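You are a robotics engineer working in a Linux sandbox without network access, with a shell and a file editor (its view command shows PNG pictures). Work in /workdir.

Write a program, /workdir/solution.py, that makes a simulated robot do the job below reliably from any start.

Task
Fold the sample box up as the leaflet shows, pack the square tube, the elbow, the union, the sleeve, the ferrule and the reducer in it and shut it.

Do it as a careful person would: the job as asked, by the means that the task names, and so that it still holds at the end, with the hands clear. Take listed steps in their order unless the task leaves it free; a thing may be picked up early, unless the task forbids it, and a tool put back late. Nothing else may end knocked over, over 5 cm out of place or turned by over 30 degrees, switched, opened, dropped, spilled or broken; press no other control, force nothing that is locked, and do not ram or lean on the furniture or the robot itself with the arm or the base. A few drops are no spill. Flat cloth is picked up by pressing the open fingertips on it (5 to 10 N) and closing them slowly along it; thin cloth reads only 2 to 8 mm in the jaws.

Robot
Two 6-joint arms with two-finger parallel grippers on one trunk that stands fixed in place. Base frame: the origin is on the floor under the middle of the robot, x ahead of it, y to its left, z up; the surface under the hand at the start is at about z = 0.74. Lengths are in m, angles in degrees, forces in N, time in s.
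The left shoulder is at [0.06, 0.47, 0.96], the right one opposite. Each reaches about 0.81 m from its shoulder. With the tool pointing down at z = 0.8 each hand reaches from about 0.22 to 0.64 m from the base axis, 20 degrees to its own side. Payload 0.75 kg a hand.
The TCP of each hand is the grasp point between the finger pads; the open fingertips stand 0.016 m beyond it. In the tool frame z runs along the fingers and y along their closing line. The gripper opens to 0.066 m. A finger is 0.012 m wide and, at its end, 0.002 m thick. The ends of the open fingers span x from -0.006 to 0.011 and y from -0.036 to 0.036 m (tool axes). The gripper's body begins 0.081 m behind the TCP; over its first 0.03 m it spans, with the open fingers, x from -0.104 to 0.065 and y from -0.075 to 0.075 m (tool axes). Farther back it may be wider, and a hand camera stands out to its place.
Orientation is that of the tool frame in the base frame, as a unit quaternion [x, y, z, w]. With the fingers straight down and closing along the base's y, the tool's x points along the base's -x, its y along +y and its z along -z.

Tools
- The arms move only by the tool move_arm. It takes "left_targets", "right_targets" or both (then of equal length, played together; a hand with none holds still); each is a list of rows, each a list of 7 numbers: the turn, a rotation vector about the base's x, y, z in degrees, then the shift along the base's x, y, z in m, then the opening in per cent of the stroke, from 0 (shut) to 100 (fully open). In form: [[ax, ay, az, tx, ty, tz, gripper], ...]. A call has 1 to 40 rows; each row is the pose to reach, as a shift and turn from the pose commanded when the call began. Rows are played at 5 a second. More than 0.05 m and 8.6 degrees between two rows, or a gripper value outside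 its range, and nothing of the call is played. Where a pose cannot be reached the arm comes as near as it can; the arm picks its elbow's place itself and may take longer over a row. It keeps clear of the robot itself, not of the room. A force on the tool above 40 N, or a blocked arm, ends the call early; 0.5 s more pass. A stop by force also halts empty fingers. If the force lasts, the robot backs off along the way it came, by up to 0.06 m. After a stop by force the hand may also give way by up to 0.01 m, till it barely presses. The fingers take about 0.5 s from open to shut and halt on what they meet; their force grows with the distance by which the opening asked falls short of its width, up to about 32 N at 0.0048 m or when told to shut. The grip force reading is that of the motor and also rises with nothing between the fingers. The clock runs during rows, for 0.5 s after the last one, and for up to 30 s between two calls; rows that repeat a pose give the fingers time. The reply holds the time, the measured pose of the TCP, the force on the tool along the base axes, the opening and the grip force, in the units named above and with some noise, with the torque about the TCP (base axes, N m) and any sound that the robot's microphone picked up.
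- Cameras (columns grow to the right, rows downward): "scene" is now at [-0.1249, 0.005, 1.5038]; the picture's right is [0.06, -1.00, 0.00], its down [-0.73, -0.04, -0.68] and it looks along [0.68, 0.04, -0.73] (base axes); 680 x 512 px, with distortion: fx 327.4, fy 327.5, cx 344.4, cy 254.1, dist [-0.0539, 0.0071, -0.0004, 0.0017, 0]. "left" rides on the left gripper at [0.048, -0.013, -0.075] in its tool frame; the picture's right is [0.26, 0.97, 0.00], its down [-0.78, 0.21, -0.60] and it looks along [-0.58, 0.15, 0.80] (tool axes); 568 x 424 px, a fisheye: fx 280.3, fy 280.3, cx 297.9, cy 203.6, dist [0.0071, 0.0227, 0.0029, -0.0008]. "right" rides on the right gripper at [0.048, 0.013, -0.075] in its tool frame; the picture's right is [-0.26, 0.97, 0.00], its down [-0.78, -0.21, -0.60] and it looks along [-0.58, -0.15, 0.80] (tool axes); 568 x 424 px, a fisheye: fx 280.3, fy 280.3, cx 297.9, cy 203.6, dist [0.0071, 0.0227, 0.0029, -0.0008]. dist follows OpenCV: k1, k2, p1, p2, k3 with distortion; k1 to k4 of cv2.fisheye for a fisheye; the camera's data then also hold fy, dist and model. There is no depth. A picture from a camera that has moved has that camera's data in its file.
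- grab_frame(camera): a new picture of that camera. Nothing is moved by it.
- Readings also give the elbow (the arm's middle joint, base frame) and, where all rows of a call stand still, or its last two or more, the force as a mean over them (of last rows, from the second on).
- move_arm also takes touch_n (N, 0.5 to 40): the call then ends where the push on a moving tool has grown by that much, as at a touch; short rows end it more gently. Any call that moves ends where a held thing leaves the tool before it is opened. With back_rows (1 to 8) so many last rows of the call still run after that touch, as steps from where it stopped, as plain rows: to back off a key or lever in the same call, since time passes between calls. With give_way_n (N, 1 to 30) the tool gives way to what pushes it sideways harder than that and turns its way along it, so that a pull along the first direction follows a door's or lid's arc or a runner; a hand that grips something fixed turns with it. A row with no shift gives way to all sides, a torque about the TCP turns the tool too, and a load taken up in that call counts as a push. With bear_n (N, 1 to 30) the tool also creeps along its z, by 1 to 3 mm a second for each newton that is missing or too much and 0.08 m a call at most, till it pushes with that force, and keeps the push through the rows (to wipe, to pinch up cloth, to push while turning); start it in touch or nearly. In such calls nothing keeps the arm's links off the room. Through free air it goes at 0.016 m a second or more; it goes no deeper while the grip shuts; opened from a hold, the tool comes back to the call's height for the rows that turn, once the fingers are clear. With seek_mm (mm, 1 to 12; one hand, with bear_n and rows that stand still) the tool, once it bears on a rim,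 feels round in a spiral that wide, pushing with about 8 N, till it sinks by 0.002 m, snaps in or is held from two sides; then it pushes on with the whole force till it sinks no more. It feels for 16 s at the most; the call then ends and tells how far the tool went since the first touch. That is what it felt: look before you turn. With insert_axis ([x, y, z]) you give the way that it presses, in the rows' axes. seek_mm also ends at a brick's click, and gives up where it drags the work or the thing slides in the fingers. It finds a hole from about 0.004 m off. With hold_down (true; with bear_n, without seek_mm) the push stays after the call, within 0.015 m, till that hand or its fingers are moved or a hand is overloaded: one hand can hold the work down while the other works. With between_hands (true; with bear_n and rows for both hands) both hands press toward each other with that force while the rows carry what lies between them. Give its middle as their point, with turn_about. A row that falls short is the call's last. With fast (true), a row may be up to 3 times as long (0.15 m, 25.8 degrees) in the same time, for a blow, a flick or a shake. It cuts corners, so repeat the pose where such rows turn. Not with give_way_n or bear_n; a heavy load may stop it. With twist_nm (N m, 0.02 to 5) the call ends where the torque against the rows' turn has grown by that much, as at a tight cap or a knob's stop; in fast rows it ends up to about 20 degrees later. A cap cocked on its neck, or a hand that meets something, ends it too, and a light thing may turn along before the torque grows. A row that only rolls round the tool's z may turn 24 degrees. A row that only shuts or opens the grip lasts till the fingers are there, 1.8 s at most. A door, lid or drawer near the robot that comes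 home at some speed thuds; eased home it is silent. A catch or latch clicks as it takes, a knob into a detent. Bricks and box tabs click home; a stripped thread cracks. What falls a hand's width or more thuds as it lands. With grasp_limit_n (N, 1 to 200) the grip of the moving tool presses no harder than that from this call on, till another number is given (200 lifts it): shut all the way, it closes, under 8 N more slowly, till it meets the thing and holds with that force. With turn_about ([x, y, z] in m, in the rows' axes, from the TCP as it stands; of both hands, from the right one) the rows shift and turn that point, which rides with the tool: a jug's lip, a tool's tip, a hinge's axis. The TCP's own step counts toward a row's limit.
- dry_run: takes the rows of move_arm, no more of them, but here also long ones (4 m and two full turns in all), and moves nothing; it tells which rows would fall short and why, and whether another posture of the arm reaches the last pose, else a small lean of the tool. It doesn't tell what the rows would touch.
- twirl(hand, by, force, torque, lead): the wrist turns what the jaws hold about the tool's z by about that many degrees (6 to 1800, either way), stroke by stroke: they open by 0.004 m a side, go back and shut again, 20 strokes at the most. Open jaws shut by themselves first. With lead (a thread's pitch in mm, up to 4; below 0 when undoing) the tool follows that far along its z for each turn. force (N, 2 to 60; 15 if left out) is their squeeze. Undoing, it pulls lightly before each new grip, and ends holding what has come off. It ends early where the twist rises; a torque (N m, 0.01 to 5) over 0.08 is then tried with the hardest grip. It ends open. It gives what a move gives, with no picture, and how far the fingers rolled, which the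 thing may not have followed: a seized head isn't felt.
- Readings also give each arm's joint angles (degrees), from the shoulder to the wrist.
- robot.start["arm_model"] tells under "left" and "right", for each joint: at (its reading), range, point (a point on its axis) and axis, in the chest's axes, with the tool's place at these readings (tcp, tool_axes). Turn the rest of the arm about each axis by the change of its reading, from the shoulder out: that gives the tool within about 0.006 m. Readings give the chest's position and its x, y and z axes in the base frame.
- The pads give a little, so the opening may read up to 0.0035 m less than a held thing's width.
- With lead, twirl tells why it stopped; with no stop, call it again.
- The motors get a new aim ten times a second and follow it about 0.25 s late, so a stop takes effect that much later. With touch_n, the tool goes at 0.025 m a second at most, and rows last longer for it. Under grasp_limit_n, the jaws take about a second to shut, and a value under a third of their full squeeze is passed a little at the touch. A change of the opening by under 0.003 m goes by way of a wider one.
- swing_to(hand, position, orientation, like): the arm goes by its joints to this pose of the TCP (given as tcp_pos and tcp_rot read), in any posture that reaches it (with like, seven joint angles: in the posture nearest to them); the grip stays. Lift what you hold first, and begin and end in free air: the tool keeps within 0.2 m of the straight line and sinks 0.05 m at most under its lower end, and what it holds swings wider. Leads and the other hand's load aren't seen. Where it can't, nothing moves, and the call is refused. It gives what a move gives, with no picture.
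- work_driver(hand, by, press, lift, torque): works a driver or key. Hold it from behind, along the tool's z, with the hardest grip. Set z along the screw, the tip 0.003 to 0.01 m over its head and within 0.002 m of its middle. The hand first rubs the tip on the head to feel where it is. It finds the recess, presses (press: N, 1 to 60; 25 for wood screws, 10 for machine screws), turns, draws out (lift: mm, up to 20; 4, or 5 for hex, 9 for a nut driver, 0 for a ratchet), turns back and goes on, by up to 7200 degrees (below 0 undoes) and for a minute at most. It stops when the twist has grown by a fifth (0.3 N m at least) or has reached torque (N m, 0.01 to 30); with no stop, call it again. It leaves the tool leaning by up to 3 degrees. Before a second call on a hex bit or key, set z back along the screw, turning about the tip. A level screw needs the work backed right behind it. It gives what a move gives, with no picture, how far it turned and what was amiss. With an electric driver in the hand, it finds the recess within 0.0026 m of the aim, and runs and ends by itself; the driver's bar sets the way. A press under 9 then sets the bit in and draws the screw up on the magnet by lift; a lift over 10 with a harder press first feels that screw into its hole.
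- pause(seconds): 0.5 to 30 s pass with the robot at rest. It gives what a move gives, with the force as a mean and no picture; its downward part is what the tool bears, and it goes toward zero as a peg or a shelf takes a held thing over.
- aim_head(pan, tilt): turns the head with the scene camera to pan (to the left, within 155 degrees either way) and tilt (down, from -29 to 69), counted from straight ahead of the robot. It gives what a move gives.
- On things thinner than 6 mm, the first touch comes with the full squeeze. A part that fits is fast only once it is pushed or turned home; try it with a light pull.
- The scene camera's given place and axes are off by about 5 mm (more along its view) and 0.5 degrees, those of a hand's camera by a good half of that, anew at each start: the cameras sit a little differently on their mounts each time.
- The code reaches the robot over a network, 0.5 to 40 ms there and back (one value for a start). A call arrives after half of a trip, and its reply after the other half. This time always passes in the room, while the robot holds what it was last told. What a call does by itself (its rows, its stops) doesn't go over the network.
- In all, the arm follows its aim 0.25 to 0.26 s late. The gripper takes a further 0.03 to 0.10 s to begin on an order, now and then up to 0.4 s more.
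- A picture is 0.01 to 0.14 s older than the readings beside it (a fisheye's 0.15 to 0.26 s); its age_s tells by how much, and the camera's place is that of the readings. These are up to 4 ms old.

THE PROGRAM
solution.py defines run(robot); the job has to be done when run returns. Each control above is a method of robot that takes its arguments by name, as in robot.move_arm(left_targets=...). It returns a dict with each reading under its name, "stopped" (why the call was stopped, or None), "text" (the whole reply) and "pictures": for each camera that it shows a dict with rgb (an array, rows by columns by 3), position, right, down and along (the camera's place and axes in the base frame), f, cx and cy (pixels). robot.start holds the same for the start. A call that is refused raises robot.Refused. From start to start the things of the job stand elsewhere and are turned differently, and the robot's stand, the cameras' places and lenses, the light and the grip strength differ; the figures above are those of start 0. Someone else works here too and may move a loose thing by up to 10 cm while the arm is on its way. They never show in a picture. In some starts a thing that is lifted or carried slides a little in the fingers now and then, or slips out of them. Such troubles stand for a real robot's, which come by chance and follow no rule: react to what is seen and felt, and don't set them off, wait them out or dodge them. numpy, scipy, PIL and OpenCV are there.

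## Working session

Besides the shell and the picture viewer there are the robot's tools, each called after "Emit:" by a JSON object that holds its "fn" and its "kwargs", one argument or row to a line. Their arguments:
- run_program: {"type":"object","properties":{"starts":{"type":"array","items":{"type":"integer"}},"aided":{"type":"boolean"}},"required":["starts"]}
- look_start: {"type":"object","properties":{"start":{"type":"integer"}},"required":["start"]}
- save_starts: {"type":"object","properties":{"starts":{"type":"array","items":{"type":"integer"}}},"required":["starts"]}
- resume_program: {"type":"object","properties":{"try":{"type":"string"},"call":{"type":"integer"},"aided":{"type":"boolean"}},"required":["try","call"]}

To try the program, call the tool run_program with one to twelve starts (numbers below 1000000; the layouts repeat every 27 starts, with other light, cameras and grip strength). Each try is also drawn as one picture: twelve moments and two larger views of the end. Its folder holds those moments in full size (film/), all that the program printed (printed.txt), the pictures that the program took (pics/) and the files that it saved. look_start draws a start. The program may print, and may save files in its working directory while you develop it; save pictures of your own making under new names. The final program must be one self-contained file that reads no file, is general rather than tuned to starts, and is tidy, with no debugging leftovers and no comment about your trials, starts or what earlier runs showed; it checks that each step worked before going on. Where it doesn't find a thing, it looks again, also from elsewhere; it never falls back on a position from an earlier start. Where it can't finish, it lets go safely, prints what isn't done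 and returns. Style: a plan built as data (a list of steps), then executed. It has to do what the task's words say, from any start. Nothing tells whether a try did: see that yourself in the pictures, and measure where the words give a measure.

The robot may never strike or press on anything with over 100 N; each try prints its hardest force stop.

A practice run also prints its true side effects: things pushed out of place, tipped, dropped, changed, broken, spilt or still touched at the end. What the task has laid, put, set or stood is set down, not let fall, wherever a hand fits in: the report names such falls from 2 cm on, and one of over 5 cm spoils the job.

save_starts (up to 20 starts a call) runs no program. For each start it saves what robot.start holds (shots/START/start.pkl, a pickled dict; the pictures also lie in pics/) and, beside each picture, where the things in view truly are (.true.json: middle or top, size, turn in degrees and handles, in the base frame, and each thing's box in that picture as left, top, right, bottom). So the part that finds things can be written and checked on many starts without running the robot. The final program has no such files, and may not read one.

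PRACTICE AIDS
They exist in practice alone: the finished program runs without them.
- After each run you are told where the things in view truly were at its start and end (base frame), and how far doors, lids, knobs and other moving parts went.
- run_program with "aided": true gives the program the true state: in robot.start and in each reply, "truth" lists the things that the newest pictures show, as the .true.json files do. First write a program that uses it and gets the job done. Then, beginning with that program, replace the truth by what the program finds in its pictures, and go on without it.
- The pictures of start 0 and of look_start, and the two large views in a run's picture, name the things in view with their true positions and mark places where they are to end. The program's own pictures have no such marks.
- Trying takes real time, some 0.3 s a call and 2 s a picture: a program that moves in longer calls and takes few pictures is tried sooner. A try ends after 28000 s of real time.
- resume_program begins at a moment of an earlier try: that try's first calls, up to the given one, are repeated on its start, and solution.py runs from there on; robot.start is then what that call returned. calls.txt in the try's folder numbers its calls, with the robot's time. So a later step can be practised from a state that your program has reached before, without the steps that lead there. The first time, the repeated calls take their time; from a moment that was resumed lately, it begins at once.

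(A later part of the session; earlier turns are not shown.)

```bash
cd /workdir; cat src/h_pack.py; cat src/f_track.py
```

```text
# ---------------------------------------------------------------- moving the parts

# Where each part fits into the tray with room for the fingers: x and y from its middle, and the turn.
SLOTS = {"square tube": (-0.047, 0.02, 42), "elbow": (0.01, 0.015, 51), "union": (0.058, 0.019, 0),
         "sleeve": (0.01, -0.028, -86), "ferrule": (0.058, -0.03, 90), "reducer": (-0.046, -0.033, 90)}
CARRY = 0.085


def spread(xs, ys, yaws):
    """Poses on the table at every combination of x, y and turn."""
    poses = np.array([turn(Z, yaw) for yaw in yaws])[None, None].repeat(len(xs), 0).repeat(len(ys), 1)
    poses[..., 0, 3], poses[..., 1, 3], poses[..., 2, 3] = np.array(xs)[:, None, None], np.array(ys)[:, None], TABLE
    return poses.reshape(-1, 4, 4)


def strain(arm, tools):
    """What speaks against these tool poses: a turned wrist, a stretched or cramped arm, the robot's own base."""
    wrist = (tools[:, :3, 3] - 0.2 * tools[:, :3, 2] - arm.shoulder)[:, :2]
    roll = np.abs(wrap(bearing(-tools[:, :2, 0].T) - bearing(wrist.T)))
    reach = np.linalg.norm(wrist, axis=1)
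    nearest = (tools[:, 0, :3] @ hand_blocks(STROKE).reshape(-1, 3).T).min(1) + tools[:, 0, 3]
    return roll / 180 + 500 * np.maximum(reach - 0.572, 0) + 100 * ((roll > 160) | (reach > 0.59) | (reach < 0.17) | (nearest < 0.195))


class Packer(Job):
    """Finds the parts and moves them, out of the way or into the box."""

    def __init__(self, robot):
        super().__init__(robot)
        self.parts, self.held = {}, None

    def survey(self):
        """Finds all the parts with the head camera. For those that it misses, the hands look from above."""
        self.park()
        sights = search_table(self.rig.look("scene"), KINDS, self.table)
        for x, y in ((self.box.pose[0, 3], 0), (0.4, 0.4), (0.58, 0.35), (0.52, 0.12)):
            for arm in self.rig.arms.values():
                if len(best_sights(sights)) < len(KINDS):
                    self.overlook(arm, np.array([x, y * arm.sign or self.box.pose[1, 3], TABLE]))
                    sights += search_table(self.rig.look(arm.side), KINDS, self.table)
        found = best_sights(sights)
        self.parts |= found
        self.surveyed(sights)
        if len(found) < len(KINDS):
            raise Trouble("not found: " + ", ".join(name for name in KINDS if name not in found))

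    def overlook(self, arm, place):
        """Takes a hand high over a place, where its camera looks down on it."""
        pose = frame(place + Z * 0.13, leaning(bearing(place - arm.shoulder), max(least_lean(arm, place), 15)))
        self.travel(arm, self.lifted(arm, pose, STROKE, 0.09), STROKE)
        self.rig.move(arm, [Way(arm.goal)])

    def in_box(self, name):
        return (np.abs(apply(inverse(self.box.pose), self.parts[name][:3, 3])[:2]) < (0.088, 0.062)).all()

    def in_the_way(self, points):
        """Which sets of points lie where the hands work, or where the flat box passes on its way there."""
        first = self.square(0.38, 0.1)
        passed = [corners + 0.01 * Z for share in np.linspace(0, 1, 12)
                  for corners in Box(blend(self.box.pose, first, share), self.box.angles).corners().values()]
        x, y = points[..., 0], points[..., 1] * self.front.sign
        return ((x < 0.61) & (y > -0.36) & (y < 0.32)).any(-1) | (Ground(passed).room(points * (1, 1, 0) + Z * TABLE) < 0.025)

    def clear(self):
        """Sets those parts aside that are in the way of the folding, the ones that lie farthest out first."""
        for name in sorted(KINDS, key=lambda name: -abs(self.parts[name][1, 3])):
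            if self.in_the_way(apply(self.parts[name], KINDS[name].points)):
                self.set_aside(name)

    def plan_move(self, name, places, costs, holds):
        """The cheapest way to move a part to one of some places: the arm, its grip, the part's turn in it and the place."""
        kind, pose = KINDS[name], self.parts[name]
        ground = Ground([piece for other, at in self.parts.items() if other != name for piece in KINDS[other].pieces(at)]
                        + list(self.box.corners().values()))
        skews = (0, -15, 15, -30, 30) if kind.period and len(holds) > 3 else (0,)
        turns = [(yaw, skew) for yaw in range(0, 360, kind.period or 15) for skew in skews]
        picks = np.array([pose @ turn(Z, yaw + skew) for yaw, skew in turns])

        def judge(arm, poses, hold, points, wanted):
            cost = strain(arm, poses @ hold)
            near = poses[cost < 100]
            room = ground.room(points @ near[:, :3, :3].transpose(0, 2, 1) + near[:, None, :3, 3])
            cost[cost < 100] += 1000 * np.maximum(wanted - room, 0) + 15 * (room == 0)
            return cost

        best = (100, None)
        for lean, tilt in holds:
            for yaw in range(0, kind.period or 180, 180):
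                hold = fingertip_at(Z * kind.height, rot(Z * np.radians(yaw)) @ rot(X * np.radians(tilt)) @ leaning(0, lean), None, 0)
                for arm in self.rig.arms.values():
                    taking = (judge(arm, picks, hold, apply(hold, hand_skin(kind.opening(0.02))), 0.006)
                              + np.abs(turns)[:, 1] / 4 + lean / 4 + abs(tilt))
                    if taking.min() + costs.min() < best[0]:
                        leaving = costs + judge(arm, places, hold, np.vstack([kind.points[::2], apply(hold, hand_skin(kind.opening(0.008)))]), 0.005)
                        if taking.min() + leaving.min() < best[0]:
                            best = (taking.min() + leaving.min(), (arm, hold, turns[taking.argmin()], places[leaving.argmin()]))
        return best[1]

    def sight(self, arm, name, distance):
        """Measures a part with the camera of the hand that is over it. Tells how far it lies from where it was thought to."""
        kind, before = KINDS[name], self.parts[name]
        picture = self.rig.look(arm.side)
        score, pose = refine_part(picture, kind, before, distance)
        self.sighted(name, picture, score, pose, before)
        if score < SURE:
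            raise Trouble(f"the {name} is not where it should be")
        change = bearing((inverse(before) @ pose)[:3, 0])
        change = (change + kind.period / 2) % kind.period - kind.period / 2 if kind.period else 0
        self.parts[name] = frame(pose[:3, 3], (before @ turn(Z, change))[:3, :3])
        return apart(before, self.parts[name])

    def move_part(self, name, places, costs, holds):
        """Takes a close look at a part, grips it and sets it down in the best of some places. Tells whether it can."""
        rig, kind = self.rig, KINDS[name]
        for _ in range(3):
            move = self.plan_move(name, places, costs, holds)
            if move is None:
                return False
            arm, hold, turned, place = move
            self.travel(arm, raised(self.parts[name] @ turn(Z, sum(turned)) @ hold, 0.055), STROKE, 0.06)
            distance, angle = self.sight(arm, name, 0.05)
            if distance < 0.012 and angle < 15:
                break
        grip, gap = self.parts[name] @ turn(Z, sum(turned)) @ hold, STROKE if turned[1] else kind.opening(0.02)
        rig.move(arm, [Way(raised(grip, 0.035), gap), Way(grip, gap)], 0.05)
        self.held = name, arm, grip
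        rig.move(arm, [Way(grip, kind.width + 0.004), Way(grip, 0)], rest=3)
        self.check_hold()
        above = raised(place @ hold, CARRY - 0.01)
        self.travel(arm, above, 0, CARRY, self.round_lid(grip, above))
        self.check_hold()
        self.set_down(place @ hold)
        self.parts[name] = place
        self.sight(arm, name, 0.02)
        return True

    def check_hold(self):
        name, arm, _ = self.held
        self.say(f"gap {arm.gap * 1000:.1f}")
        if arm.gap < 0.008:
            self.held = None
            raise Trouble(f"the {name} is not in the fingers")

    def set_down(self, pose):
        name, arm, _ = self.held
        self.rig.move(arm, [Way(raised(pose, 0.001))], 0.06, rest=2)
        self.rig.move(arm, [Way(arm.goal, min(max(arm.gap, KINDS[name].width) + 0.008, STROKE))], rest=3)
        self.held = None
        self.rig.move(arm, [Way(raised(pose, CARRY - 0.01))], 0.08, rest=2)

    def let_go(self):
        """Puts a part that is in the fingers back where it was taken, and frees both hands from the box."""
        if self.held and self.held[1].gap > 0.008:
            _, arm, grip = self.held
            self.travel(arm, raised(grip, 0.05), 0, CARRY)
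            self.set_down(grip)
        self.held = None
        self.release()

    def round_lid(self, first, last):
        """Stops that lead a loaded hand round the far side of the raised lid."""
        if self.box.angles["back"] < 12 or apply(inverse(self.box.pose), first[:3, 3])[1] < 0.1 or apply(inverse(self.box.pose), last[:3, 3])[1] > 0.1:
            return []
        stops = [self.at(0.19, 0.3, CARRY), self.at(0.18, 0.1, CARRY)]
        return [frame(stop, last[:3, :3]) for stop in stops]

    def set_aside(self, name):
        """Moves a part to a free place beside the box, within easy reach."""
        near, (low, high) = self.parts[name][:3, 3], self.table[:, 1]
        places = spread(np.arange(max(0.3, self.table[0, 0] + 0.06), 0.6, 0.02), np.arange(low + 0.055, high - 0.055, 0.02), range(0, 360, 30))
        places = places[(np.abs(places[:, 1, 3]) < 0.56) & (places[:, 1, 3] * near[1] > 0)]
        places = places[~self.in_the_way(1.2 * KINDS[name].points[::4] @ places[:, :3, :3].transpose(0, 2, 1) + places[:, None, :3, 3])]
        others = np.array([pose[:3, 3] for other, pose in self.parts.items() if other != name])
        costs = 200 * np.maximum(0.1 - cdist(places[:, :3, 3], others).min(1), 0) + 5 * np.linalg.norm(places[:, :3, 3] - near, axis=1)
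        if not len(places) or not self.move_part(name, places, costs, [(lean, tilt) for tilt in (0, -8, 8) for lean in range(0, 46, 9)]):
            raise Trouble(f"the {name} cannot be set aside")

    def pack(self, name):
        """Sets a part into the tray, as near to its slot as there is room. One that lies too far off is fetched nearer first."""
        x, y, yaw = SLOTS[name]
        steps = np.arange(-40, 41) * 0.004
        places = spread(x + steps[np.abs(x + steps) < 0.072], y + steps[np.abs(y + steps) < 0.045], yaw + np.arange(0, 360, 15))
        outline = KINDS[name].points[:, :2] @ places[:, :2, :2].transpose(0, 2, 1) + places[:, None, :2, 3]
        places = places[(np.abs(outline) < (0.087, 0.057)).all((1, 2))]
        costs = (400 * np.hypot(places[:, 0, 3] - x, places[:, 1, 3] - y)
                 + np.abs(wrap((bearing(places[:, :2, 0].T) - yaw) * (1 if name == "elbow" else 2))) / 40)
        places = frame(self.box.pose[:3, 3] - Z * (TABLE - CARD / 2)) @ turn(Z, bearing(self.toward(1, 0))) @ places
        for _ in range(2):
            if self.in_box(name) or self.move_part(name, places, costs, [(0, 0), (7, 0), (14, 0)]):
                return
            self.set_aside(name)
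        raise Trouble(f"the {name} cannot be set into the box")


# ---------------------------------------------------------------- following the box

def fit_box(pictures, box, doubts, spans):
    """Fits the box's place on the table and its creases to pictures, each of which may be a little off.

    doubts gives for each crease how many degrees it may differ from the angle that the box has now.
    Gives the fitted box and, for each of its edge points in view, whether the pictures confirm it.
    """
    creases, guess = list(doubts), box
    box, size = Box(box.pose, box.angles), 6 + len(doubts)
    prior = 1 / np.r_[1e-4, 1e-4, 0.3, 0.05, 0.05, 1e-5, np.radians(list(doubts.values())),
                      np.tile([0.006] * 3 + [0.002] * 3, len(pictures))] ** 2
    errors = np.zeros((len(pictures), 6))
    for span in spans:
        matches = [match_edges(picture, Box(shifted(box.pose, error), box.angles), span * (1 if picture.fisheye else 0.4) + 1)
                   for picture, error in zip(pictures, errors)]
        for _ in range(3):
            state = np.r_[np.zeros(6), np.radians([box.angles[name] - guess.angles[name] for name in creases]), errors.ravel()]
            information, pull, fits = np.diag(prior), -prior * state, [[False]]
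            for index, (picture, match) in enumerate(zip(pictures, matches)):
                if len(match[0]):
                    misfit, slopes = edge_equations(picture, Box(shifted(box.pose, errors[index]), box.angles), match, creases)
                    weight = match[4] / (1 + (misfit / (0.2 * span + 0.3)) ** 2) / (1 + 0.3 * span)
                    columns = np.r_[:size, size + 6 * index + np.arange(6)]
                    slopes = np.hstack([slopes, slopes[:, :6]])
                    information[np.ix_(columns, columns)] += slopes.T @ (slopes * weight[:, None])
                    pull[columns] += slopes.T @ (weight * misfit)
                    fits.append((np.abs(misfit) < 1.5) & (match[4] > 0))
            step = np.linalg.solve(information, pull)
            box.pose = shifted(box.pose, step[:6] * [0, 0, 1, 1, 1, 0])
            box.angles |= {name: box.angles[name] + np.degrees(change) for name, change in zip(creases, step[6:])}
            errors += step[size:].reshape(-1, 6)
    return box, np.concatenate(fits)


def cover(pictures, box):
    """How many square centimetres of card the box's outline covers in the pictures, less what else it covers."""
    shares, total = np.linspace(0, 0.75, 4)[:, None], 0.0
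    rims = [(corners[:, None] + shares * (np.roll(corners, -1, 0) - corners)[:, None]).reshape(-1, 3) for corners in box.corners().values()]
    for picture in pictures:
        brown = picture.brown[::2, ::2]
        mask = np.zeros(brown.shape, np.uint8)
        for rim in np.split(picture.project(np.vstack(rims)), np.cumsum([len(rim) for rim in rims[:-1]])):
            cv2.fillPoly(mask, [np.round(rim * 8).astype(np.int32)], 1, shift=4)
        total += brown[mask > 0].sum() * (200 * apart(picture.pose, box.pose)[0] / picture.focal[0]) ** 2
    return total


def fit_creases(pictures, box, expected, spans):
    """Fits a box some of whose creases should have gone to new angles, but may have stayed or stopped on the way.

    Gives the box that the pictures bear out best and the share of its edges that they confirm.
    """
    old = {name: box.angles[name] for name in expected}
    guesses = [expected, old, {name: (old[name] + angle) / 2 for name, angle in expected.items()}]
    for angles in guesses[:2]:
        for name in [*expected] * min(len(expected), 2):
            angles = max((angles | {name: angle} for angle in (angles[name], *range(-30 * ("ear" in name), 121, 10))),
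                         key=lambda angles: cover(pictures, box.changed(angles)) - abs(angles[name] - expected[name]) / 50)
        guesses.append(angles)
    fits = []
    for index, angles in enumerate(guesses):
        if all(any(abs(angles[name] - earlier[name]) > 12 for name in angles) for earlier in guesses[:index]):
            fitted, confirmed = fit_box(pictures, box.changed(angles), dict.fromkeys(NAMES[1:], 2.0) | dict.fromkeys(angles, 8.0), spans)
            fits.append((cover(pictures, fitted) + 0.25 * confirmed.sum() - 0.4 * (~confirmed).sum() + 3 * (index == 0), fitted, confirmed.mean()))
    return max(fits, key=lambda fit: fit[0])[1:]
```

```bash
cd /workdir; cat src/b_arm.py src/f_parts.py
```

```text
# ---------------------------------------------------------------- arms

JOINTS = [0, 1, 3, 4, 5, 6]
STROKE = 0.066
FULL_SQUEEZE = 200
TIP = np.array([0.003, 0.0, 0.0168])
MOUNTS = {"left": frame((0.0482, -0.0127, -0.0748), rot((-0.5439, -0.4181, 1.2644))),
          "right": frame((0.0482, 0.0128, -0.0742), rot((-0.4481, -0.5825, 1.7594)))}
FINGER = np.array([(0.008, 0.0, 0.0168), (-0.0019, 0.0, 0.0169), (-0.0273, 0.0069, -0.055), (0.0165, 0.0199, -0.025),
                   (0.008, 0.0024, 0.0168), (-0.0019, 0.002, 0.0169), (-0.013, 0.02, -0.025), (-0.028, 0.026, -0.055),
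                   (0.028, 0.0069, -0.042), (0.028, 0.026, -0.042), (0.028, 0.0069, -0.055), (0.028, 0.026, -0.06),
                   (-0.02, 0.008, -0.081), (0.02, 0.008, -0.081), (-0.02, 0.03, -0.081), (0.02, 0.03, -0.081)])
STIFFNESS = np.array([110.0, 265.0, 227.0, 15.0, 37.0, 10.0])


class Arm:
    """Kinematics of one arm, its calibration and the play that friction leaves in its joints."""

    def __init__(self, start, side):
        model = start["arm_model"][side]
        self.side = side
        self.sign = 1 if side == "left" else -1
        self.zero = np.radians(np.array(model["at"])[JOINTS])
        self.limits = np.radians(np.array(model["range"])[JOINTS])
        self.pivots = np.array(model["point"])[JOINTS] + start["chest position"]
        self.axes = unit(np.array(model["axis"])[JOINTS])
        self.home = frame(np.add(model["tcp"], start["chest position"]),
                          Rotation.from_matrix(np.array(model["tool_axes"]).T).as_matrix())
        self.shoulder = self.pivots[1]
        self.offsets = np.zeros(6)
        self.mount = MOUNTS[side]
        self.way = np.zeros(6)
        self.opening = STROKE
        self.push = np.zeros(3)
        self.read(start)
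        self.order = self.reading.copy()
        self.goal, self.aim, self.lost = self.pose, self.q, False

    def chain(self, q):
        """The flange pose at these joint angles, with each joint's axis and a point on it."""
        axes, place = np.eye(3), np.zeros(3)
        lines, points = [], []
        for axis, pivot, angle in zip(self.axes, self.pivots, q - self.zero):
            lines.append(axes @ axis)
            points.append(axes @ pivot + place)
            step = rot(axis * angle)
            place = place + axes @ (pivot - step @ pivot)
            axes = axes @ step
        return frame(place, axes) @ self.home, np.array(lines), np.array(points)

    def jacobian(self, q):
        pose, lines, points = self.chain(q)
        return pose, np.vstack([np.cross(lines, pose[:3, 3] - points).T, lines.T])

    def invert(self, target, q, rounds=40, damping=2e-6):
        """Joint angles near q that bring the flange to the target, and the error that is left."""
        for _ in range(rounds):
            pose, jacobian = self.jacobian(q)
            error = np.r_[target[:3, 3] - pose[:3, 3], 0.2 * rotvec(target[:3, :3] @ pose[:3, :3].T)]
            if np.linalg.norm(error) < 3e-5:
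                break
            jacobian[3:] *= 0.2
            step = jacobian.T @ np.linalg.solve(jacobian @ jacobian.T + damping * np.eye(6), error)
            q = np.clip(q + step * min(1.0, 0.3 / np.abs(step).max()), *self.limits.T)
        return q, np.linalg.norm(error)

    def true_pose(self, q):
        return self.chain(q + self.offsets)[0]

    def solve(self, pose, q):
        """Joint readings at which the fingers truly stand at this pose."""
        q, error = self.invert(pose, q + self.offsets)
        return q - self.offsets, error

    def read(self, reply):
        self.reading = frame(reply[self.side + "_tcp_pos"], Rotation.from_quat(reply[self.side + "_tcp_rot"]).as_matrix())
        rough = np.radians(np.array(reply[self.side + "_joint angles"])[JOINTS])
        self.q = self.invert(self.reading, rough, 2, 2e-3)[0]
        self.gap, self.grip = reply[self.side + "_finger_gap"], reply[self.side + "_finger_force"]
        self.force = np.array(reply[self.side + "_ft_force"])

    @property
    def pose(self):
        return self.true_pose(self.q)

    def lag(self, q):
        """How far each joint sags under the arm's weight, and how far friction makes it trail its order."""
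        pose, lines, points = self.chain(q)
        hand = pose[:3, 3] - 0.1 * pose[:3, 2]
        arm_lever = np.cross(0.3 * points[2] + 0.35 * points[4] + 0.35 * hand - points[1], lines[1])[2]
        hand_lever = np.cross(hand - points[4], lines[4])[2]
        return (np.radians([0, 3.6 * arm_lever, 0.33, 0, 2.8 * hand_lever, 0]),
                np.radians([0.14, 0.4 + 1.9 * arm_lever, 0.38, 0.12, 0.22, 0.14]))

    def orders(self, path, pushes):
        """Poses to command so that the joints, lagging by their play, follow a path of joint angles."""
        poses = []
        for q, push in zip(path, pushes):
            aim = q + self.jacobian(q)[1][:3].T @ push / STIFFNESS
            moved = np.abs(aim - self.aim) > np.radians(0.06)
            self.way, self.aim = np.where(moved, np.sign(aim - self.aim), self.way), np.where(moved, aim, self.aim)
            sag, play = self.lag(q)
            poses.append(self.chain(aim + self.way * play - sag)[0])
        return poses

    def postures(self, pose):
        """The sets of joint readings that reach a pose, elbow up."""
        wrist = pose[:3, 3] - 0.2 * pose[:3, 2] - self.shoulder
        swing = -self.sign * np.arctan2(wrist[1], wrist[0])
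        first = self.solve(pose, self.q)
        found = [first[0]] if first[1] < 3e-4 else []
        for roll, pitch, spin in ((0, 1, 0), (0, 1, 2.2), (0, 1, -2.2), (1.5, 1, -1.5), (-1.5, 1, 1.5), (0, -0.5, 1), (0, -0.5, -1)):
            if found:
                break
            q, error = self.solve(pose, np.array([swing, 0.5, 1.5, roll, pitch, spin]))
            found += [q] * bool(error < 3e-4)
        for q in found[:1]:
            flipped = q + self.offsets
            flipped[3:] = flipped[3] + np.pi, -flipped[4], flipped[5] + np.pi
            flipped[[3, 5]] = (flipped[[3, 5]] + np.pi) % (2 * np.pi) - np.pi
            other, error = self.solve(pose, flipped - self.offsets)
            found += [other] * bool(error < 3e-4)
        return found


def finger_points(gap):
    """The corners of both fingers in the tool's frame."""
    return np.array([(FINGER + (0, gap / 2, 0)) * (1, side, 1) for side in (-1, 1)])


def hand_blocks(gap):
    """The hand as blocks in the tool's frame, each by two opposite corners."""
    return np.array([[(-0.033, -0.075, -0.115), (0.033, 0.075, -0.081)], [(-0.104, -0.022, -0.135), (-0.04, 0.022, -0.085)],
                     [(0.03, -0.025, -0.1), (0.065, 0.025, -0.07)], [(-0.03, -0.03, -0.24), (0.03, 0.03, -0.12)],
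                     [(-0.028, -gap / 2 - 0.027, -0.081), (0.028, gap / 2 + 0.027, -0.04)],
                     [(-0.01, -gap / 2 - 0.012, -0.04), (0.014, gap / 2 + 0.012, 0.017)]])


def hand_points(gap):
    grid = np.array(np.meshgrid(*[np.linspace(0, 1, 5)] * 3)).reshape(3, -1).T
    return np.vstack([low + grid * (high - low) for low, high in hand_blocks(gap)])


def hand_skin(gap):
    """Points on the tapering fingers and on the corners of the hand's body, in the tool's frame."""
    fingers = [(x, side * (gap / 2 + y), TIP[2] - back) for back in np.arange(0, 0.057, 0.008) for side in (-1, 1)
               for y in (0, 0.002 + 0.43 * back) for x in np.linspace(-0.002 - 0.35 * back, 0.008 + 0.34 * back, 3)]
    return np.vstack([fingers, hand_points(gap)[:375:4]])


def hand_distance(points, pose, gap):
    """How near some points come to a hand."""
    local, blocks = apply(inverse(pose), points)[:, None], hand_blocks(gap)
    return np.linalg.norm(np.maximum(np.maximum(blocks[:, 0] - local, local - blocks[:, 1]), 0), axis=2).min()


def fit_mount(pictures, side):
    """Where the hand's camera sits on the tool, from the outline of the open fingertips."""
    light = np.exp(np.percentile([picture.light for picture in pictures], 75, axis=0))
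    places, ways = [], []
    for sign, corners in zip((-1, 1), finger_points(STROKE)):
        for first, second, count, sense in ((4, 3, 14, -1), (0, 1, 6, 1), (1, 2, 18, 1)):
            for share in np.linspace(0.12, 0.8, count):
                places.append(corners[first] + share * (corners[second] - corners[first]))
                ways.append((corners[second] - corners[first]) * sign * sense)
    places, ways = np.array(places), np.array(ways)

    def pixels(shift, points):
        return pictures[0].lens(apply(inverse(MOUNTS[side]), points - shift))

    shift = np.zeros(3)
    for span in (32, 24, 16, 10, 6, 3):
        spots = pixels(shift, places)
        across = unit((pixels(shift, places + 1e-3 * ways) - spots) @ [[0, 1], [-1, 0]])
        steps = np.arange(-span - 2, span + 2.01, 0.25)
        profile = pictures[0].sample(light, spots[:, None] + across[:, None] * steps[:, None])
        rise = (profile[:, 12:-4] - profile[:, 4:-12]) * (profile[:, :-16] < 0.7 * profile[:, 16:])
        found = spots + across * steps[8:-8][rise.argmax(1)][:, None]
        clear = rise.max(1) > 15
        shift = least_squares(lambda s: np.r_[((pixels(s, places) - found) * across).sum(1) * clear, s / 0.01],
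                              shift, x_scale=0.001, loss="cauchy", f_scale=span / 5).x
    return frame(shift) @ MOUNTS[side]


# ---------------------------------------------------------------- the parts

def ring(centre, axis, radius, corners=24, phase=0.0):
    """The corners of a regular polygon round an axis that is level or upright."""
    first = X if abs(axis[2]) > 0.9 else np.cross(Z, axis)
    angles = np.radians(phase + np.arange(corners) * 360 / corners)[:, None]
    return np.add(centre, radius * (first * np.cos(angles) + np.cross(axis, first) * np.sin(angles)))


def turned(*profile):
    """The rings of an upright round part, from pairs of height and radius."""
    return [ring(Z * height, Z, radius) for height, radius in profile]


def bent_pipe(bend, socket):
    stations = [(-45, -socket), (-45, -socket / 2), *((angle, 0) for angle in range(-45, 46, 15)), (45, socket / 2), (45, socket)]
    return [ring(bend * (Y + heading(angle - 90)) + heading(angle) * more + Z * 0.012, heading(angle), 0.0115, 16)
            for angle, more in stations]


class Kind:
    """A kind of part. Its frame lies on the table under the place to grip it, with y along the jaws' closing line.

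    rings are cross sections that span its shape; after a turn by period it looks the same (0 if it is round).
    The jaws meet its width with the fingertips at height. Each colour of its palette is given like PLAIN's.
    It shows the colour of its mark on each of the marked sets of rings.
    """

    def __init__(self, rings, period, width, height, palette, mark=None, marked=()):
        self.rings, self.period, self.width, self.height, self.palette = rings, period, width, height, palette
        self.points, self.mark, self.marked = np.vstack(rings), mark or palette[0], marked

    def pieces(self, pose):
        """The part as convex pieces, each given by its corners."""
        return [apply(pose, np.vstack(pair)) for pair in zip(self.rings, self.rings[1:])]

    def opening(self, spare):
        return min(self.width + spare, STROKE)

    def yaws(self, step):
        return np.arange(0, self.period or 1, step)


def square(x):
    return ring((x, 0, 0.01), X, 0.0141, 4, 45)


# Colours against the table's: log red/green, log green/blue, log brightness, and how far each may stray.
PLAIN = [((0, 0, -0.08), (0.05, 0.06, 0.22)), ((0.18, 0.23, -0.15), (0.05, 0.06, 0.4))]
SURE = 0.62
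BORE = ((0.03, 0.05, -2.3), (0.2, 0.25, 0.8))
KINDS = {
    "square tube": Kind([square(x) for x in np.linspace(-0.04, 0.04, 17)], 180, 0.02, 0.005,
                        [((0.85, 0.05, -0.7), (0.38, 0.14, 0.7)), ((0, -0.03, 0.25), (0.06, 0.06, 0.3)), ((0, -0.04, -0.6), (0.06, 0.06, 0.35))],
                        None, [np.vstack([square(x), square(x * 0.88)]) for x in (-0.04, 0.04)]),
    "elbow": Kind(bent_pipe(0.027, 0.017), 360, 0.023, 0.004, [((0.5, 0.38, -0.55), (0.14, 0.14, 0.6))]),
    "union": Kind([ring((x, 0, 0.015), X, *((0.0173, 6) if abs(x) < 0.0075 else (0.0105, 16)))
                   for x in (-0.022, -0.015, -0.008, -0.007, 0, 0.007, 0.008, 0.015, 0.022)], 180, 0.034, 0.006,
                  [((0.02, 0.21, -0.5), (0.05, 0.08, 0.6)), ((0, 0.05, 0.45), (0.05, 0.08, 0.2))]),
    "sleeve": Kind(turned((0, 0.0165), (0.01, 0.0165), (0.02, 0.0165)), 0, 0.033, 0.005,
                   [((0.18, 0.45, -0.75), (0.07, 0.15, 0.4)), ((0.1, 0.25, -1.8), (0.1, 0.15, 0.6))]),
    "ferrule": Kind(turned((0, 0.0252), (0.003, 0.0252), (0.0075, 0.0127), (0.0215, 0.0127)), 0, 0.0254, 0.01,
                    [((0, -0.03, -0.6), (0.05, 0.06, 0.3))], BORE, turned((0.0215, 0.008))),
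    "reducer": Kind(turned((0, 0.0212), (0.006, 0.0212), (0.015, 0.0173), (0.024, 0.0134), (0.03, 0.0134)), 0, 0.042, 0.002,
                    [((0, -0.03, -1.4), (0.06, 0.09, 0.3)), ((0, 0, -2.3), (0.15, 0.2, 0.7))]),
}


def find_table(picture):
    """The corners of the table's top as far as the arms work on it: the near right one and the far left one."""
    def edge(first, way, length, beside, otherwise):
        steps = np.arange(0, length, 0.004)
        places = np.array([*first, TABLE]) + steps[:, None] * way + np.linspace(-1, 1, 61)[:, None, None] * beside
        light = picture.sample(picture.light, picture.project(places))
        drops = np.flatnonzero(np.median(light[:, :-2] - light[:, 2:], 0) > 0.12)
        return np.abs(first @ way[:2] + steps[drops[0] + 1]) if len(drops) else otherwise

    return np.array([(edge((0.36, 0), -X, 0.16, 0.5 * Y, 0.22), -edge((0.45, -0.45), -Y, 0.33, 0.12 * X, 0.6)),
                     (0.8, edge((0.45, 0.45), Y, 0.33, 0.12 * X, 0.6))])


class TopView:
    """A square of a picture laid out as seen from above, with its colours taken against those of the table."""

    def __init__(self, picture, centre, half, cell, height=0.01):
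        self.eye, self.cell, self.level = picture.pose[:3, 3], cell, TABLE + height
        steps = np.arange(-int(half / cell), int(half / cell) + 1) * cell
        self.places = np.stack(np.broadcast_arrays(centre[0] + steps[:, None], centre[1] + steps, self.level), -1)
        pixels = picture.project(self.places)
        self.colours = np.stack([picture.sample(layer, pixels) for layer in picture.colours], -1).astype(np.float32)
        self.colours[..., 2] -= cv2.resize(median_filter(cv2.resize(self.colours[..., 2], None, fx=cell / 0.01, fy=cell / 0.01), 13),
                                           self.colours.shape[:2])
        self.edges = edge_field(self.colours * np.float32([2, 2, 1]), 0.05)

    def likeness(self, palette):
        return np.max([np.exp(-0.5 * (((self.colours - colour) / stray) ** 2).sum(-1)) for colour, stray in palette], 0)

    def template(self, kind, pose):
        """The part's area less its surroundings, its marks and the edges that it shows."""
        reach = int(0.058 / self.cell)

        def shadow(pieces):
            mask = np.zeros((2 * reach + 1,) * 2, np.uint8)
            for piece in pieces:
                sight = piece - self.eye
                spots = (self.eye + sight * ((self.level - self.eye[2]) / sight[:, 2:]) - pose[:3, 3]) / self.cell + reach
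                cv2.fillConvexPoly(mask, cv2.convexHull(np.round(spots[:, 1::-1] * 16).astype(np.int32)), 1, shift=4)
            return gaussian_filter(mask.astype(np.float32), 0.8)

        area = shadow(kind.pieces(pose))
        rim = gaussian_filter(area, 0.005 / self.cell) * (1 - area)
        marks = shadow([apply(pose, piece) for piece in kind.marked]) if kind.marked else area
        edges = edge_field(area[..., None], 0.3) + (0 if kind.period else edge_field(shadow([apply(pose, kind.rings[-1])])[..., None], 0.3))
        return np.dstack([0.8 * area / area.sum() - 0.6 * rim / rim.sum(), 0.4 * (len(kind.marked) or 1) * (marks / marks.sum() - rim / rim.sum()),
                          0.6 * edges / np.linalg.norm(edges, axis=2).sum()])

    def match(self, kind, yaws, allowed):
        """The score and pose of the best fit of a part, among these turns and the allowed places."""
        image = np.dstack([self.likeness(kind.palette) - self.likeness(PLAIN), self.likeness([kind.mark]), self.edges]).astype(np.float32)
        middle, best = self.places[len(image) // 2, len(image) // 2] * (1, 1, 0) + Z * TABLE, (-np.inf, None)
        for yaw in yaws:
            template = self.template(kind, frame(middle) @ turn(Z, yaw)).astype(np.float32)
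            scores = cv2.matchTemplate(cv2.copyMakeBorder(image, *[len(template) // 2] * 4, cv2.BORDER_REPLICATE), template, cv2.TM_CCORR)
            scores = np.where(allowed, scores, -9)
            spot = np.unravel_index(scores.argmax(), scores.shape)
            if scores[spot] > best[0]:
                best = (scores[spot], frame([*self.places[spot][:2], TABLE]) @ turn(Z, yaw))
        return best

    def within(self, place, distance):
        return np.linalg.norm(self.places[..., :2] - place[:2], axis=2) < distance


def edge_field(image, soft):
    """Strength (up to 1) and doubled direction of the edges in an image of several layers."""
    down, right = np.gradient(image, axis=(0, 1))
    return np.stack([(down * down - right * right).sum(-1), 2 * (down * right).sum(-1)], -1) / (
        (down * down + right * right).sum(-1, keepdims=True) + soft ** 2)


def refine_part(picture, kind, pose, distance):
    """Fits a part closely within some distance of a pose. Gives the score and the pose."""
    fine = 0.0008 if picture.fisheye else 0.0015
    for cell, span, yaws in ((0.002, distance, kind.yaws(15)), (fine, 0.008, np.linspace(-12, 12, 9) if kind.period else [0])):
        view = TopView(picture, pose[:3, 3], span + 0.07, cell)
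        score, pose = view.match(kind, np.add(yaws, bearing(pose[:3, 0])), view.within(pose[:3, 3], span))
    return score, pose


def search_table(picture, names, table):
    """Looks for parts all over the table. Gives what it sees as score, pose and name."""
    sights = []
    for view in (TopView(picture, (0.5, y), 0.4, 0.003) for y in (-0.36, 0.36)):
        for name in names:
            allowed = ((view.places[..., :2] > table[0] + 0.008) & (view.places[..., :2] < table[1] - 0.008)).all(2)
            for _ in range(2):
                score, pose = view.match(KINDS[name], KINDS[name].yaws(30), allowed)
                allowed = allowed & ~view.within(pose[:3, 3], 0.04)
                if score > 0.25:
                    sights.append((*refine_part(picture, KINDS[name], pose, 0.012), name))
    return sights


def best_sights(sights):
    """The pose of each part that was seen for sure, no two of them in one place."""
    found = {}
    for score, pose, name in sorted(sights, key=lambda sight: -sight[0]):
        if score > SURE and name not in found and all(apart(pose, other)[0] > 0.028 for other in found.values()):
            found[name] = pose
    return found


class Ground:
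    """For a few levels over the table, maps of the distance to the nearest thing that is higher than that."""

    LEVELS, CELL, LOW = np.array([0.003, 0.01, 0.018, 0.026, 0.034]), 0.002, np.array([0.0, -0.8])

    def __init__(self, pieces):
        heights = np.zeros((500, 800), np.float32)
        for piece in sorted(pieces, key=lambda piece: piece[:, 2].max()):
            outline = cv2.convexHull(np.round((piece[:, :2] - self.LOW)[:, ::-1] / self.CELL * 16).astype(np.int32))
            cv2.fillConvexPoly(heights, outline, float(piece[:, 2].max() - TABLE), shift=4)
        self.maps = np.array([cv2.distanceTransform(np.uint8(heights <= level), cv2.DIST_L2, 5) for level in self.LEVELS])

    def room(self, points):
        """How far each set of points keeps from all that stands here. Points above the box's walls are free."""
        cells = np.clip(np.round((points[..., :2] - self.LOW) / self.CELL).astype(int), 0, np.array(self.maps.shape[1:]) - 1)
        height = points[..., 2] - TABLE
        level = np.maximum(np.searchsorted(self.LEVELS, height - 0.002) - 1, 0)
        return np.where(height < 0.058, self.maps[level, cells[..., 0], cells[..., 1]] * self.CELL, 1).min(-1)
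```

```bash
cd /workdir; for d in runs/0[5-7]*; do l=$(grep -h -o "top [0-9-]*/[0-9-]*" $d/printed.txt 2>/dev/null | tr '\n' ' '); [ -n "$l" ] && echo "$d $l"; done; sed -n '/def lift_edge/,/def push_over/p;/def crease_inner/,/def roll_front/p' /tmp/src_ctx8/g_job.py
```

```text
runs/050_start12 top 87/89 top 92/89 top 88/89 top 92/89 top 88/89 top 92/89 top 88/89 
runs/051_start12 top 93/89 top 88/89 top 101/97 
runs/052_start12 top 93/89 top 88/89 top 92/89 top 88/89 top 88/89 top 93/92 
runs/053_start12 top 93/89 top 88/89 top 92/89 top 88/89 top 88/89 top 94/92 
runs/058_start10 top 24/6 top 22/6 top 24/6 
runs/058_start12 top 26/11 top 20/11 top 23/11 
runs/058_start5 top 86/8 top 62/28 top 54/28 
runs/061_start0 top 86/9 top 69/29 
runs/061_start19 top 85/6 top 62/28 
runs/061_start2 top 88/8 top 32/1 
runs/061_start7 top 89/9 top 62/28 
runs/062_start0 top -0/9 
runs/062_start2 top 9/9 top 30/28 top 24/28 top 16/28 
runs/062_start7 top 10/9 top 35/28 top 41/28 top 37/29 
runs/063_start0 top 15/0 top 76/2 top 66/28 top 36/28 top 61/29 
runs/063_start7 top 19/20 top 83/83 top 69/88 
runs/072_start10 top 81/6 top 0/5 top 33/29 
runs/072_start12 top 24/1 top 23/1 top 22/1 
runs/072_start7 top 84/6 top 61/29 top 53/29 top 36/29 
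runs/076_start10 top 2/-1 
runs/076_start12 top 4/0 
runs/076_start7 top -3/1 
runs/077_start10 top -6/0 
runs/077_start12 top 4/1 top 0/0 
runs/077_start7 top -8/0 
runs/078_start10 top -5/0 
runs/078_start12 top -7/0 
runs/078_start7 top -6/-0 
    def lift_edge(self, arc, last=60):
        """Gets a flat panel off the table by pushing against its edge with the inside of a finger, and rising.

        A finger that slips still leaves the edge a little open, where its pad takes it better the next time.
        """
        rig, arm, pin = self.rig, arc.arm, self.rig.other(arc.arm)

        def beyond(ways, speed=0.01, rest=1):
            rig.move(arm, ways, speed, rest)
            return (arm.goal - arm.pose)[:3, 3] @ arc.out

        self.travel(arm, raised(arc.way(0, arc.width + 0.008).pose, 0.008), STROKE)
        for force in (4.5, 4.5, 5.5, 4, 5, 6, 4, 5):
            edge, pinned = arc.width, pin.pose
            rig.move(arm, [arc.way(0, edge + 0.008, down=5)], 0.03)
            for _ in range(2):
                edge -= beyond([arc.way(0, edge, force + 1.5, down=5)], rest=2)
            held = (edge > arc.width - 0.018
                    and beyond([arc.way(0, edge, force + 0.5, down=2.5), arc.way(0, edge, force), arc.way(2, edge, force)]) < 0.004
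                    and beyond([arc.way(10, edge, force + 1, 1)]) < 0.005
                    and beyond([arc.way(20, edge, 5, 2), arc.way(30, edge - 0.001, 4, 2)], 0.025) < 0.005)
            self.lifts.append(f"{edge * 1000:.0f}" + "+" * bool(held))
            arc.hinge = arc.hinge + arc.out * ((pin.pose - pinned)[:3, 3] @ arc.out)
            if held:
                return rig.move(arm, [arc.way(a, edge - 0.001, 3, 2) for a in range(45, last + 1, 15)]
                                + [arc.way(a, edge + 0.014) for a in range(last - 15, last // 3, -15)], 0.04, rest=0)
            rig.move(arm, [Way(raised(arm.pose, 0.008)), Way(raised(arc.way(0, arc.width + 0.008).pose, 0.012))], 0.04, rest=0)
        raise Trouble("an edge could not be lifted off the table")

    def fold_over(self, arc, now, angle, force):
        """Folds a panel from the angle that it has now so far over that it springs back to the one that it needs."""
        first = np.clip(now - 25, 4, 50)
        if now < 15:
            self.lift_edge(arc)
        elif apart(arc.arm.goal, arc.way(first).pose)[0] > 0.07:
            self.travel(arc.arm, arc.way(first, arc.width + 0.01).pose, STROKE)
        ways = [arc.way(first + more, arc.width - less) for more, less in ((0, -0.01), (4, 0.005), (21, 0.01))]
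        ways += [arc.way(a, turning=2) for a in np.linspace(first + 41, angle, 10)]
        self.rig.move(arc.arm, ways + [arc.way(angle, down=force)], 0.035, rest=2)
        self.rig.move(arc.arm, [arc.way(a) for a in np.linspace(angle, springs_to(angle) - 20, 6)], 0.06)
        self.stand_by(arc.arm)
        self.stand_by(self.rig.other(arc.arm))

    def fold_side(self, u):
        self.press(self.rear, -0.025 * u, 0.0, 0.045, 38, 18)
        arc = Arc(self.front, self.at(0.101 * u, -0.052), self.toward(u, 0), 0.0543, 20)
        self.fold_over(arc, self.box.angles[self.named("side", u)], 166, 13)

    def hold_side(self, arm, u, v):
        """Pinches a side wall from above and holds it just short of upright."""
        place = self.at(0.1035 * u, v, 0.034)
        pose = fingertip_at(place, jaws(arm, place, self.toward(u, 0), 4, 38), None, 0)
        self.travel(arm, pose, 0.034)
        self.rig.move(arm, [Way(pose, 0.008), Way(pose, 0), Way(pose, 0, -Z * 2)], rest=3)

    def fold_ear(self, u, v):
        """Sweeps an ear round with one finger and creases it against its side wall between both."""
        arm, other = (self.front, self.rear) if v < 0 else (self.rear, self.front)
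        name = self.named("front ear" if v < 0 else "back ear", u)
        self.hold_side(other, u, 0.055 if v < 0 else -0.036)
        tilt = np.clip(least_lean(arm, self.at(0.135 * u, 0.1 * v)) - 10, 0, 10)
        axes, height, wall = jaws(arm, self.at(0, 0), self.toward(1, 0), -tilt, 27), 0.027, 0.103

        def way(degrees):
            cos, sin = np.cos(np.radians(degrees)), np.sin(np.radians(degrees))
            clear = np.interp(degrees, (0, 90, 130), (0.014, 0.004, 0.002))
            across = wall - 0.034 * sin + clear * cos
            gap = max(wall + 0.01 - across, 0.006)
            return Way(fingertip_at(self.at(u * across, v * (0.0722 + 0.034 * cos + clear * sin), height), axes, self.toward(-u, 0), gap), gap)

        first = min(self.box.angles[name], 60) - 22
        self.travel(arm, way(first).pose, way(first).gap)
        squeeze = fingertip_at(self.at(u * (wall + CARD / 2), v * 0.044, height), axes, self.toward(u, 0), 0.008)
        self.rig.move(arm, [way(a) for a in np.linspace(first, 150, 11)[1:]] + [Way(squeeze, 0.008)], 0.05, rest=3)
        self.rig.move(arm, [way(a) for a in (150, 125, 100, 75)], 0.06)
        self.release()
        self.stand_by(arm, other)

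    def lift_inner(self):
        """Bends the inner wall up while the front wall is pinned, so that the outer one of the two creases between them gives."""
        self.press(self.rear, -0.018, -0.092, 0.006, 45, 18)
        self.lift_edge(Arc(self.front, self.at(0.058, -0.131), self.toward(0, -1), 0.056, 0, (6, 24, 24)), 75)
        self.stand_by(self.front)
        self.stand_by(self.rear)

    def crease_inner(self):
    def crease_inner(self):
        self.press(self.rear, 0, 0.045, 0.02, 42, 18)
        self.press(self.rear, 0, 0.045, 0.02, 42, 18)
        self.fold_over(Arc(self.front, self.at(0, -0.131), self.toward(0, -1), 0.054), max(self.box.angles["top"], 15), 170, 3)
        self.fold_over(Arc(self.front, self.at(0, -0.131), self.toward(0, -1), 0.054), max(self.box.angles["top"], 15), 170, 3)


    def roll_front(self):
    def roll_front(self):
        """Stands the front wall up with one finger, while the other rolls the inner wall over the ears."""
        self.press(self.rear, 0, 0.045, 0.02, 42, 18)
        self.track()
        arm, out, u, now = self.front, self.toward(0, -1), 0.05, self.box.angles["front"]
        arc = Arc(arm, self.at(u, -0.0746), out, 0.055)

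        def grip(degrees):
            corner = self.at(u, -0.0746 - 0.0542 * np.cos(np.radians(degrees)), 0.0542 * np.sin(np.radians(degrees)))
            axes = jaws(arm, corner, out, -degrees / 6)
            return fingertip_at(corner - 0.03 * axes[:, 2], axes, None, 0)

        def span(outer, inner, inward, down=0.0):
            """Puts the fingertips on two places, each given as distance inside the wall's crease and height."""
            across = np.subtract(inner, outer)
            axes, gap = jaws(arm, arc.hinge, out, np.degrees(np.arctan2(across[1], across[0]))), np.linalg.norm(across)
            return Way(fingertip_at(self.at(u, outer[0] - 0.0746, outer[1]), axes, out, gap), gap, -out * inward - Z * down)

        if now < 13:
            self.travel(arm, grip(0), 0.04)
            self.rig.move(arm, [Way(grip(0), 0.008), Way(grip(0), 0)], rest=3)
            self.rig.move(arm, [Way(grip(a), 0, Z * 2) for a in (15, 30, 45)] + [Way(grip(25), 0)], 0.04)
            self.rig.move(arm, [Way(arm.goal, STROKE), arc.way(5, 0.08)], 0.05)
        else:
            self.travel(arm, arc.way(max(now - 25, 5), 0.08).pose, STROKE)
        ways = [arc.way(a, r, 0, 2) for a, r in ((8, 0.056), (25, 0.052), (45, 0.048), (60, 0.042)) if a > now - 25]
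        ways += [span(outer, np.add(outer, STROKE * 0.707), 2) for outer in ((-0.016, 0.04), (-0.006, 0.042), (-0.002, 0.042))]
        self.rig.move(arm, ways, 0.035)
        self.rig.move(arm, [span((-0.002, 0.042), (0.028, 0.072), 2)], rest=3)
        ways = []
        for share in np.linspace(0, 1, 8):
            down, radius = np.radians(-10 + 95 * share), 0.03 + 0.005 * share
            ways.append(span((-0.002 + 0.001 * share, max(0.041 - 0.028 * share, 0.02)),
                             (0.002 + 0.003 * share + radius * np.cos(down), 0.055 - radius * np.sin(down)), 2 - 2 * share, 2 * np.cos(down)))
        self.rig.steer(arm, ways)
        self.seat_tabs(u)
        self.stand_by(arm, self.rear)

    def seat_tabs(self, u):
        """Squeezes the double wall and rocks the jaws, till the inner wall's tabs click into their slots.

        Rocking outward lifts tabs that drag on the floor, rocking inward draws them down.
        """
        rig, arm, out = self.rig, self.front, self.toward(0, -1)

        def pinch(tilt, width, gap):
            place = self.at(u, -0.0754 + width / 2, 0.014)
            return Way(fingertip_at(place, jaws(arm, place, out, tilt), None, 0), gap)

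        width, rig.clicks = arm.gap, 0
        for _ in range(7):
            first, last = (-6, 10) if width > 0.009 else (4, -9)
            rig.move(arm, [pinch(first, width, width + 0.005)])
            rig.move(arm, [pinch(first, width, 0)], rest=2)
            rig.move(arm, [pinch(last, 0.006, 0)], 0.04)
            width = arm.gap
            self.say(f"w{width * 1000:.1f}")
            rig.move(arm, [pinch(last, width, width + 0.005)])
            if rig.clicks >= 2:
                break
        rig.move(arm, [pinch(3, width, 0.04)])
        self.say(f"clicks {self.rig.clicks}")

    def fold_wing(self, u):
        self.press(self.front, -0.015 * u - 0.005, 0.175, 0.045, 38, 18)
        arc = Arc(self.rear, self.at(0.0975 * u, 0.228), self.toward(u, 0), 0.0465, 25)
        self.fold_over(arc, self.box.angles[self.named("wing", u)], 174, 5)

    def fold_flap(self):
        self.press(self.front, 0, 0.175, 0.02, 38, 18)
        self.fold_over(Arc(self.rear, self.at(0.0, 0.2705), self.toward(0, 1), 0.0465, 0, (6, 14, 32)), self.box.angles["flap"], 112, 0)

    def on_lid(self, panel, distance, back, lid, flap=0.0):
        """A point on the outside of the lid or its flap, and the way that it faces, with their creases at these angles."""
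        pose = self.box.changed({"back": back, "lid": lid, "flap": flap}).frames()[panel]
        return apply(pose, PANELS[panel][1] + Y * distance - Z * CARD / 2), -pose[:3, 2]

    def rear_finger(self, point, tilt, gap, push=(0, 0, 0)):
        """The way point that puts the rear hand's leading finger on a point, with the other one behind and below it."""
        return Way(fingertip_at(point, jaws(self.rear, point, self.toward(0, 1), tilt), self.toward(0, -1), gap), gap, push)

    def under_lid(self, degrees):
        """The way point from which the rear hand holds the lid's end up at this angle, on the back of its finger."""
        tilt = np.interp(degrees, (30, 75), (35, 45))
        slope = np.radians(max(degrees, 113 - tilt))
        end = self.on_lid("lid", 0.142, min(degrees, 90), max(degrees - 90, 0))[0]
        return self.rear_finger(end - 0.022 * self.toward(0, np.cos(slope), np.sin(slope)), tilt, 0)

    def swing_lid(self, last):
        """Gets the rear hand under the lid's end and pushes it up to an angle."""
        first = np.clip(self.box.angles["back"] + self.box.angles["lid"] - 10, 11, last)
        self.travel(self.rear, frame(self.toward(0, 0.045)) @ self.under_lid(first).pose, 0)
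        self.rig.move(self.rear, [self.under_lid(a) for a in np.linspace(first, last, 14)], 0.09)

    def lift_lid(self):
        """Carries the flat lid off the table by its flap."""
        def pinch(back, tilt, gap, pull=0.0):
            point = self.on_lid("flap", 0.024, back, back / 6, 90 - tilt - back * 7 / 6)[0]
            return Way(fingertip_at(point, jaws(self.rear, point, self.toward(0, 1), tilt), None, 0), gap, pull * unit(point - self.at(0, 0.0746)))

        self.travel(self.rear, pinch(0, 22, 0).pose, STROKE)
        self.rig.move(self.rear, [pinch(0, 22, 0.008), pinch(0, 22, 0)], rest=3)
        self.rig.move(self.rear, [pinch(a, 22 - a / 2, 0, 2) for a in np.linspace(0, 60, 8)], 0.06)
        self.rig.move(self.rear, [pinch(a, 22 - a, 0) for a in np.linspace(50, 20, 4)] + [pinch(20, 2, STROKE)], 0.08)
        self.box.angles["back"] = 19

    def raise_back(self):
        """Stands the back wall up, while the front hand holds the tray by its front wall."""
        place = self.at(0.03, -0.0724, 0.024)
        hold = fingertip_at(place, jaws(self.front, place, self.toward(0, -1), 4), None, 0)
        self.travel(self.front, hold, 0.04)
        self.rig.move(self.front, [Way(hold, 0.012), Way(hold, 0), Way(hold, 0, -Z * 2)], rest=3)
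        if self.box.angles["back"] < 12:
            self.lift_lid()
        self.swing_lid(112)
        self.rig.move(self.rear, [self.under_lid(a) for a in np.linspace(112, 28, 8)] + [Way(frame(self.toward(0, 0.045)) @ self.under_lid(28).pose)], 0.12)
        self.box.angles |= {"back": 32, "lid": 6}
        self.release()
        self.stand_by(self.front, self.rear)

    def shut_lid(self):
        """The rear hand brings the lid down and backs the box; the front one first stops it and then bends the flap in."""
        rig, front, rear, flap = self.rig, self.front, self.rear, self.box.angles["flap"]

        def span(lid, distance=0.055, back=0.0, down=0.0):
            point = self.on_lid("lid", distance, 90, lid)[0]
            across = (self.at(0, 0.076) - point) @ self.toward(0, 1)
            return self.rear_finger(point, np.degrees(np.arccos(np.clip(across / 0.062, 0.707, 1))), 0.062, self.toward(0, -back, -down))

        def both_tips(point, facing, off=0.0, force=0.0):
            return Way(fingertip_at(point + facing * off, jaws(front, point, self.toward(1, 0), 0, 45), None, 0.05, facing), 0.05, -facing * force)

        def bend(lid, degrees, distance, off=0.0, force=0.0):
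            return both_tips(*self.on_lid("flap", distance, 90, lid, degrees), off, force)

        wall = self.at(0, -0.0754, 0.035), self.toward(0, -1)
        self.travel(front, both_tips(*wall, 0.035).pose, 0.05)
        rig.move(front, [both_tips(*wall, 0.001)], 0.05)
        self.swing_lid(100)
        rig.move(rear, [span(a, s) for a, s in ((18, 0.11), (26, 0.085), (34, 0.06), (42, 0.055), (50, 0.055), (56, 0.055))], 0.06)
        rig.move(front, [both_tips(*wall, 0.06), Way(frame(self.toward(0, -0.03)) @ bend(56, flap, 0.036, 0.025).pose), bend(56, flap, 0.036, 0.012)], 0.1)
        rig.play({front: rig.trace(front, [bend(56, a, 0.036, force=2) for a in np.linspace(flap, 120, 7)], 0.05),
                  rear: rig.trace(rear, [span(56), span(56, back=1), span(56, back=2)], 0.05)})
        rig.play({front: rig.trace(front, [bend(a, 120, r, force=2) for a, r in zip(np.linspace(58, 78, 8), np.linspace(0.036, 0.014, 8))], 0.08),
                  rear: rig.trace(rear, [span(a, back=2, down=2) for a in np.linspace(58, 78, 8)], 0.08)})
        rig.move(front, [Way(frame(self.toward(0, -0.03, 0.005)) @ front.goal), Way(frame(self.toward(0, -0.03, 0.04)) @ front.goal),
                         both_tips(*self.on_lid("lid", 0.125, 90, 78), 0.015)], 0.08)
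        rig.play({front: rig.trace(front, [both_tips(*self.on_lid("lid", 0.125, 90, a), force=f) for a, f in ((78, 0), (84, 2), (90, 3), (90, 5))], 0.04),
                  rear: rig.trace(rear, [span(a) for a in (78, 78, 78, 84, 90)], 0.04)}, rest=3)
        rig.play({arm: rig.trace(arm, [Way(arm.goal), Way(frame(self.toward(0, 0.008 * (arm is rear), 0.03)) @ arm.goal)], 0.03) for arm in (front, rear)})
        self.stand_by(front, rear)
```

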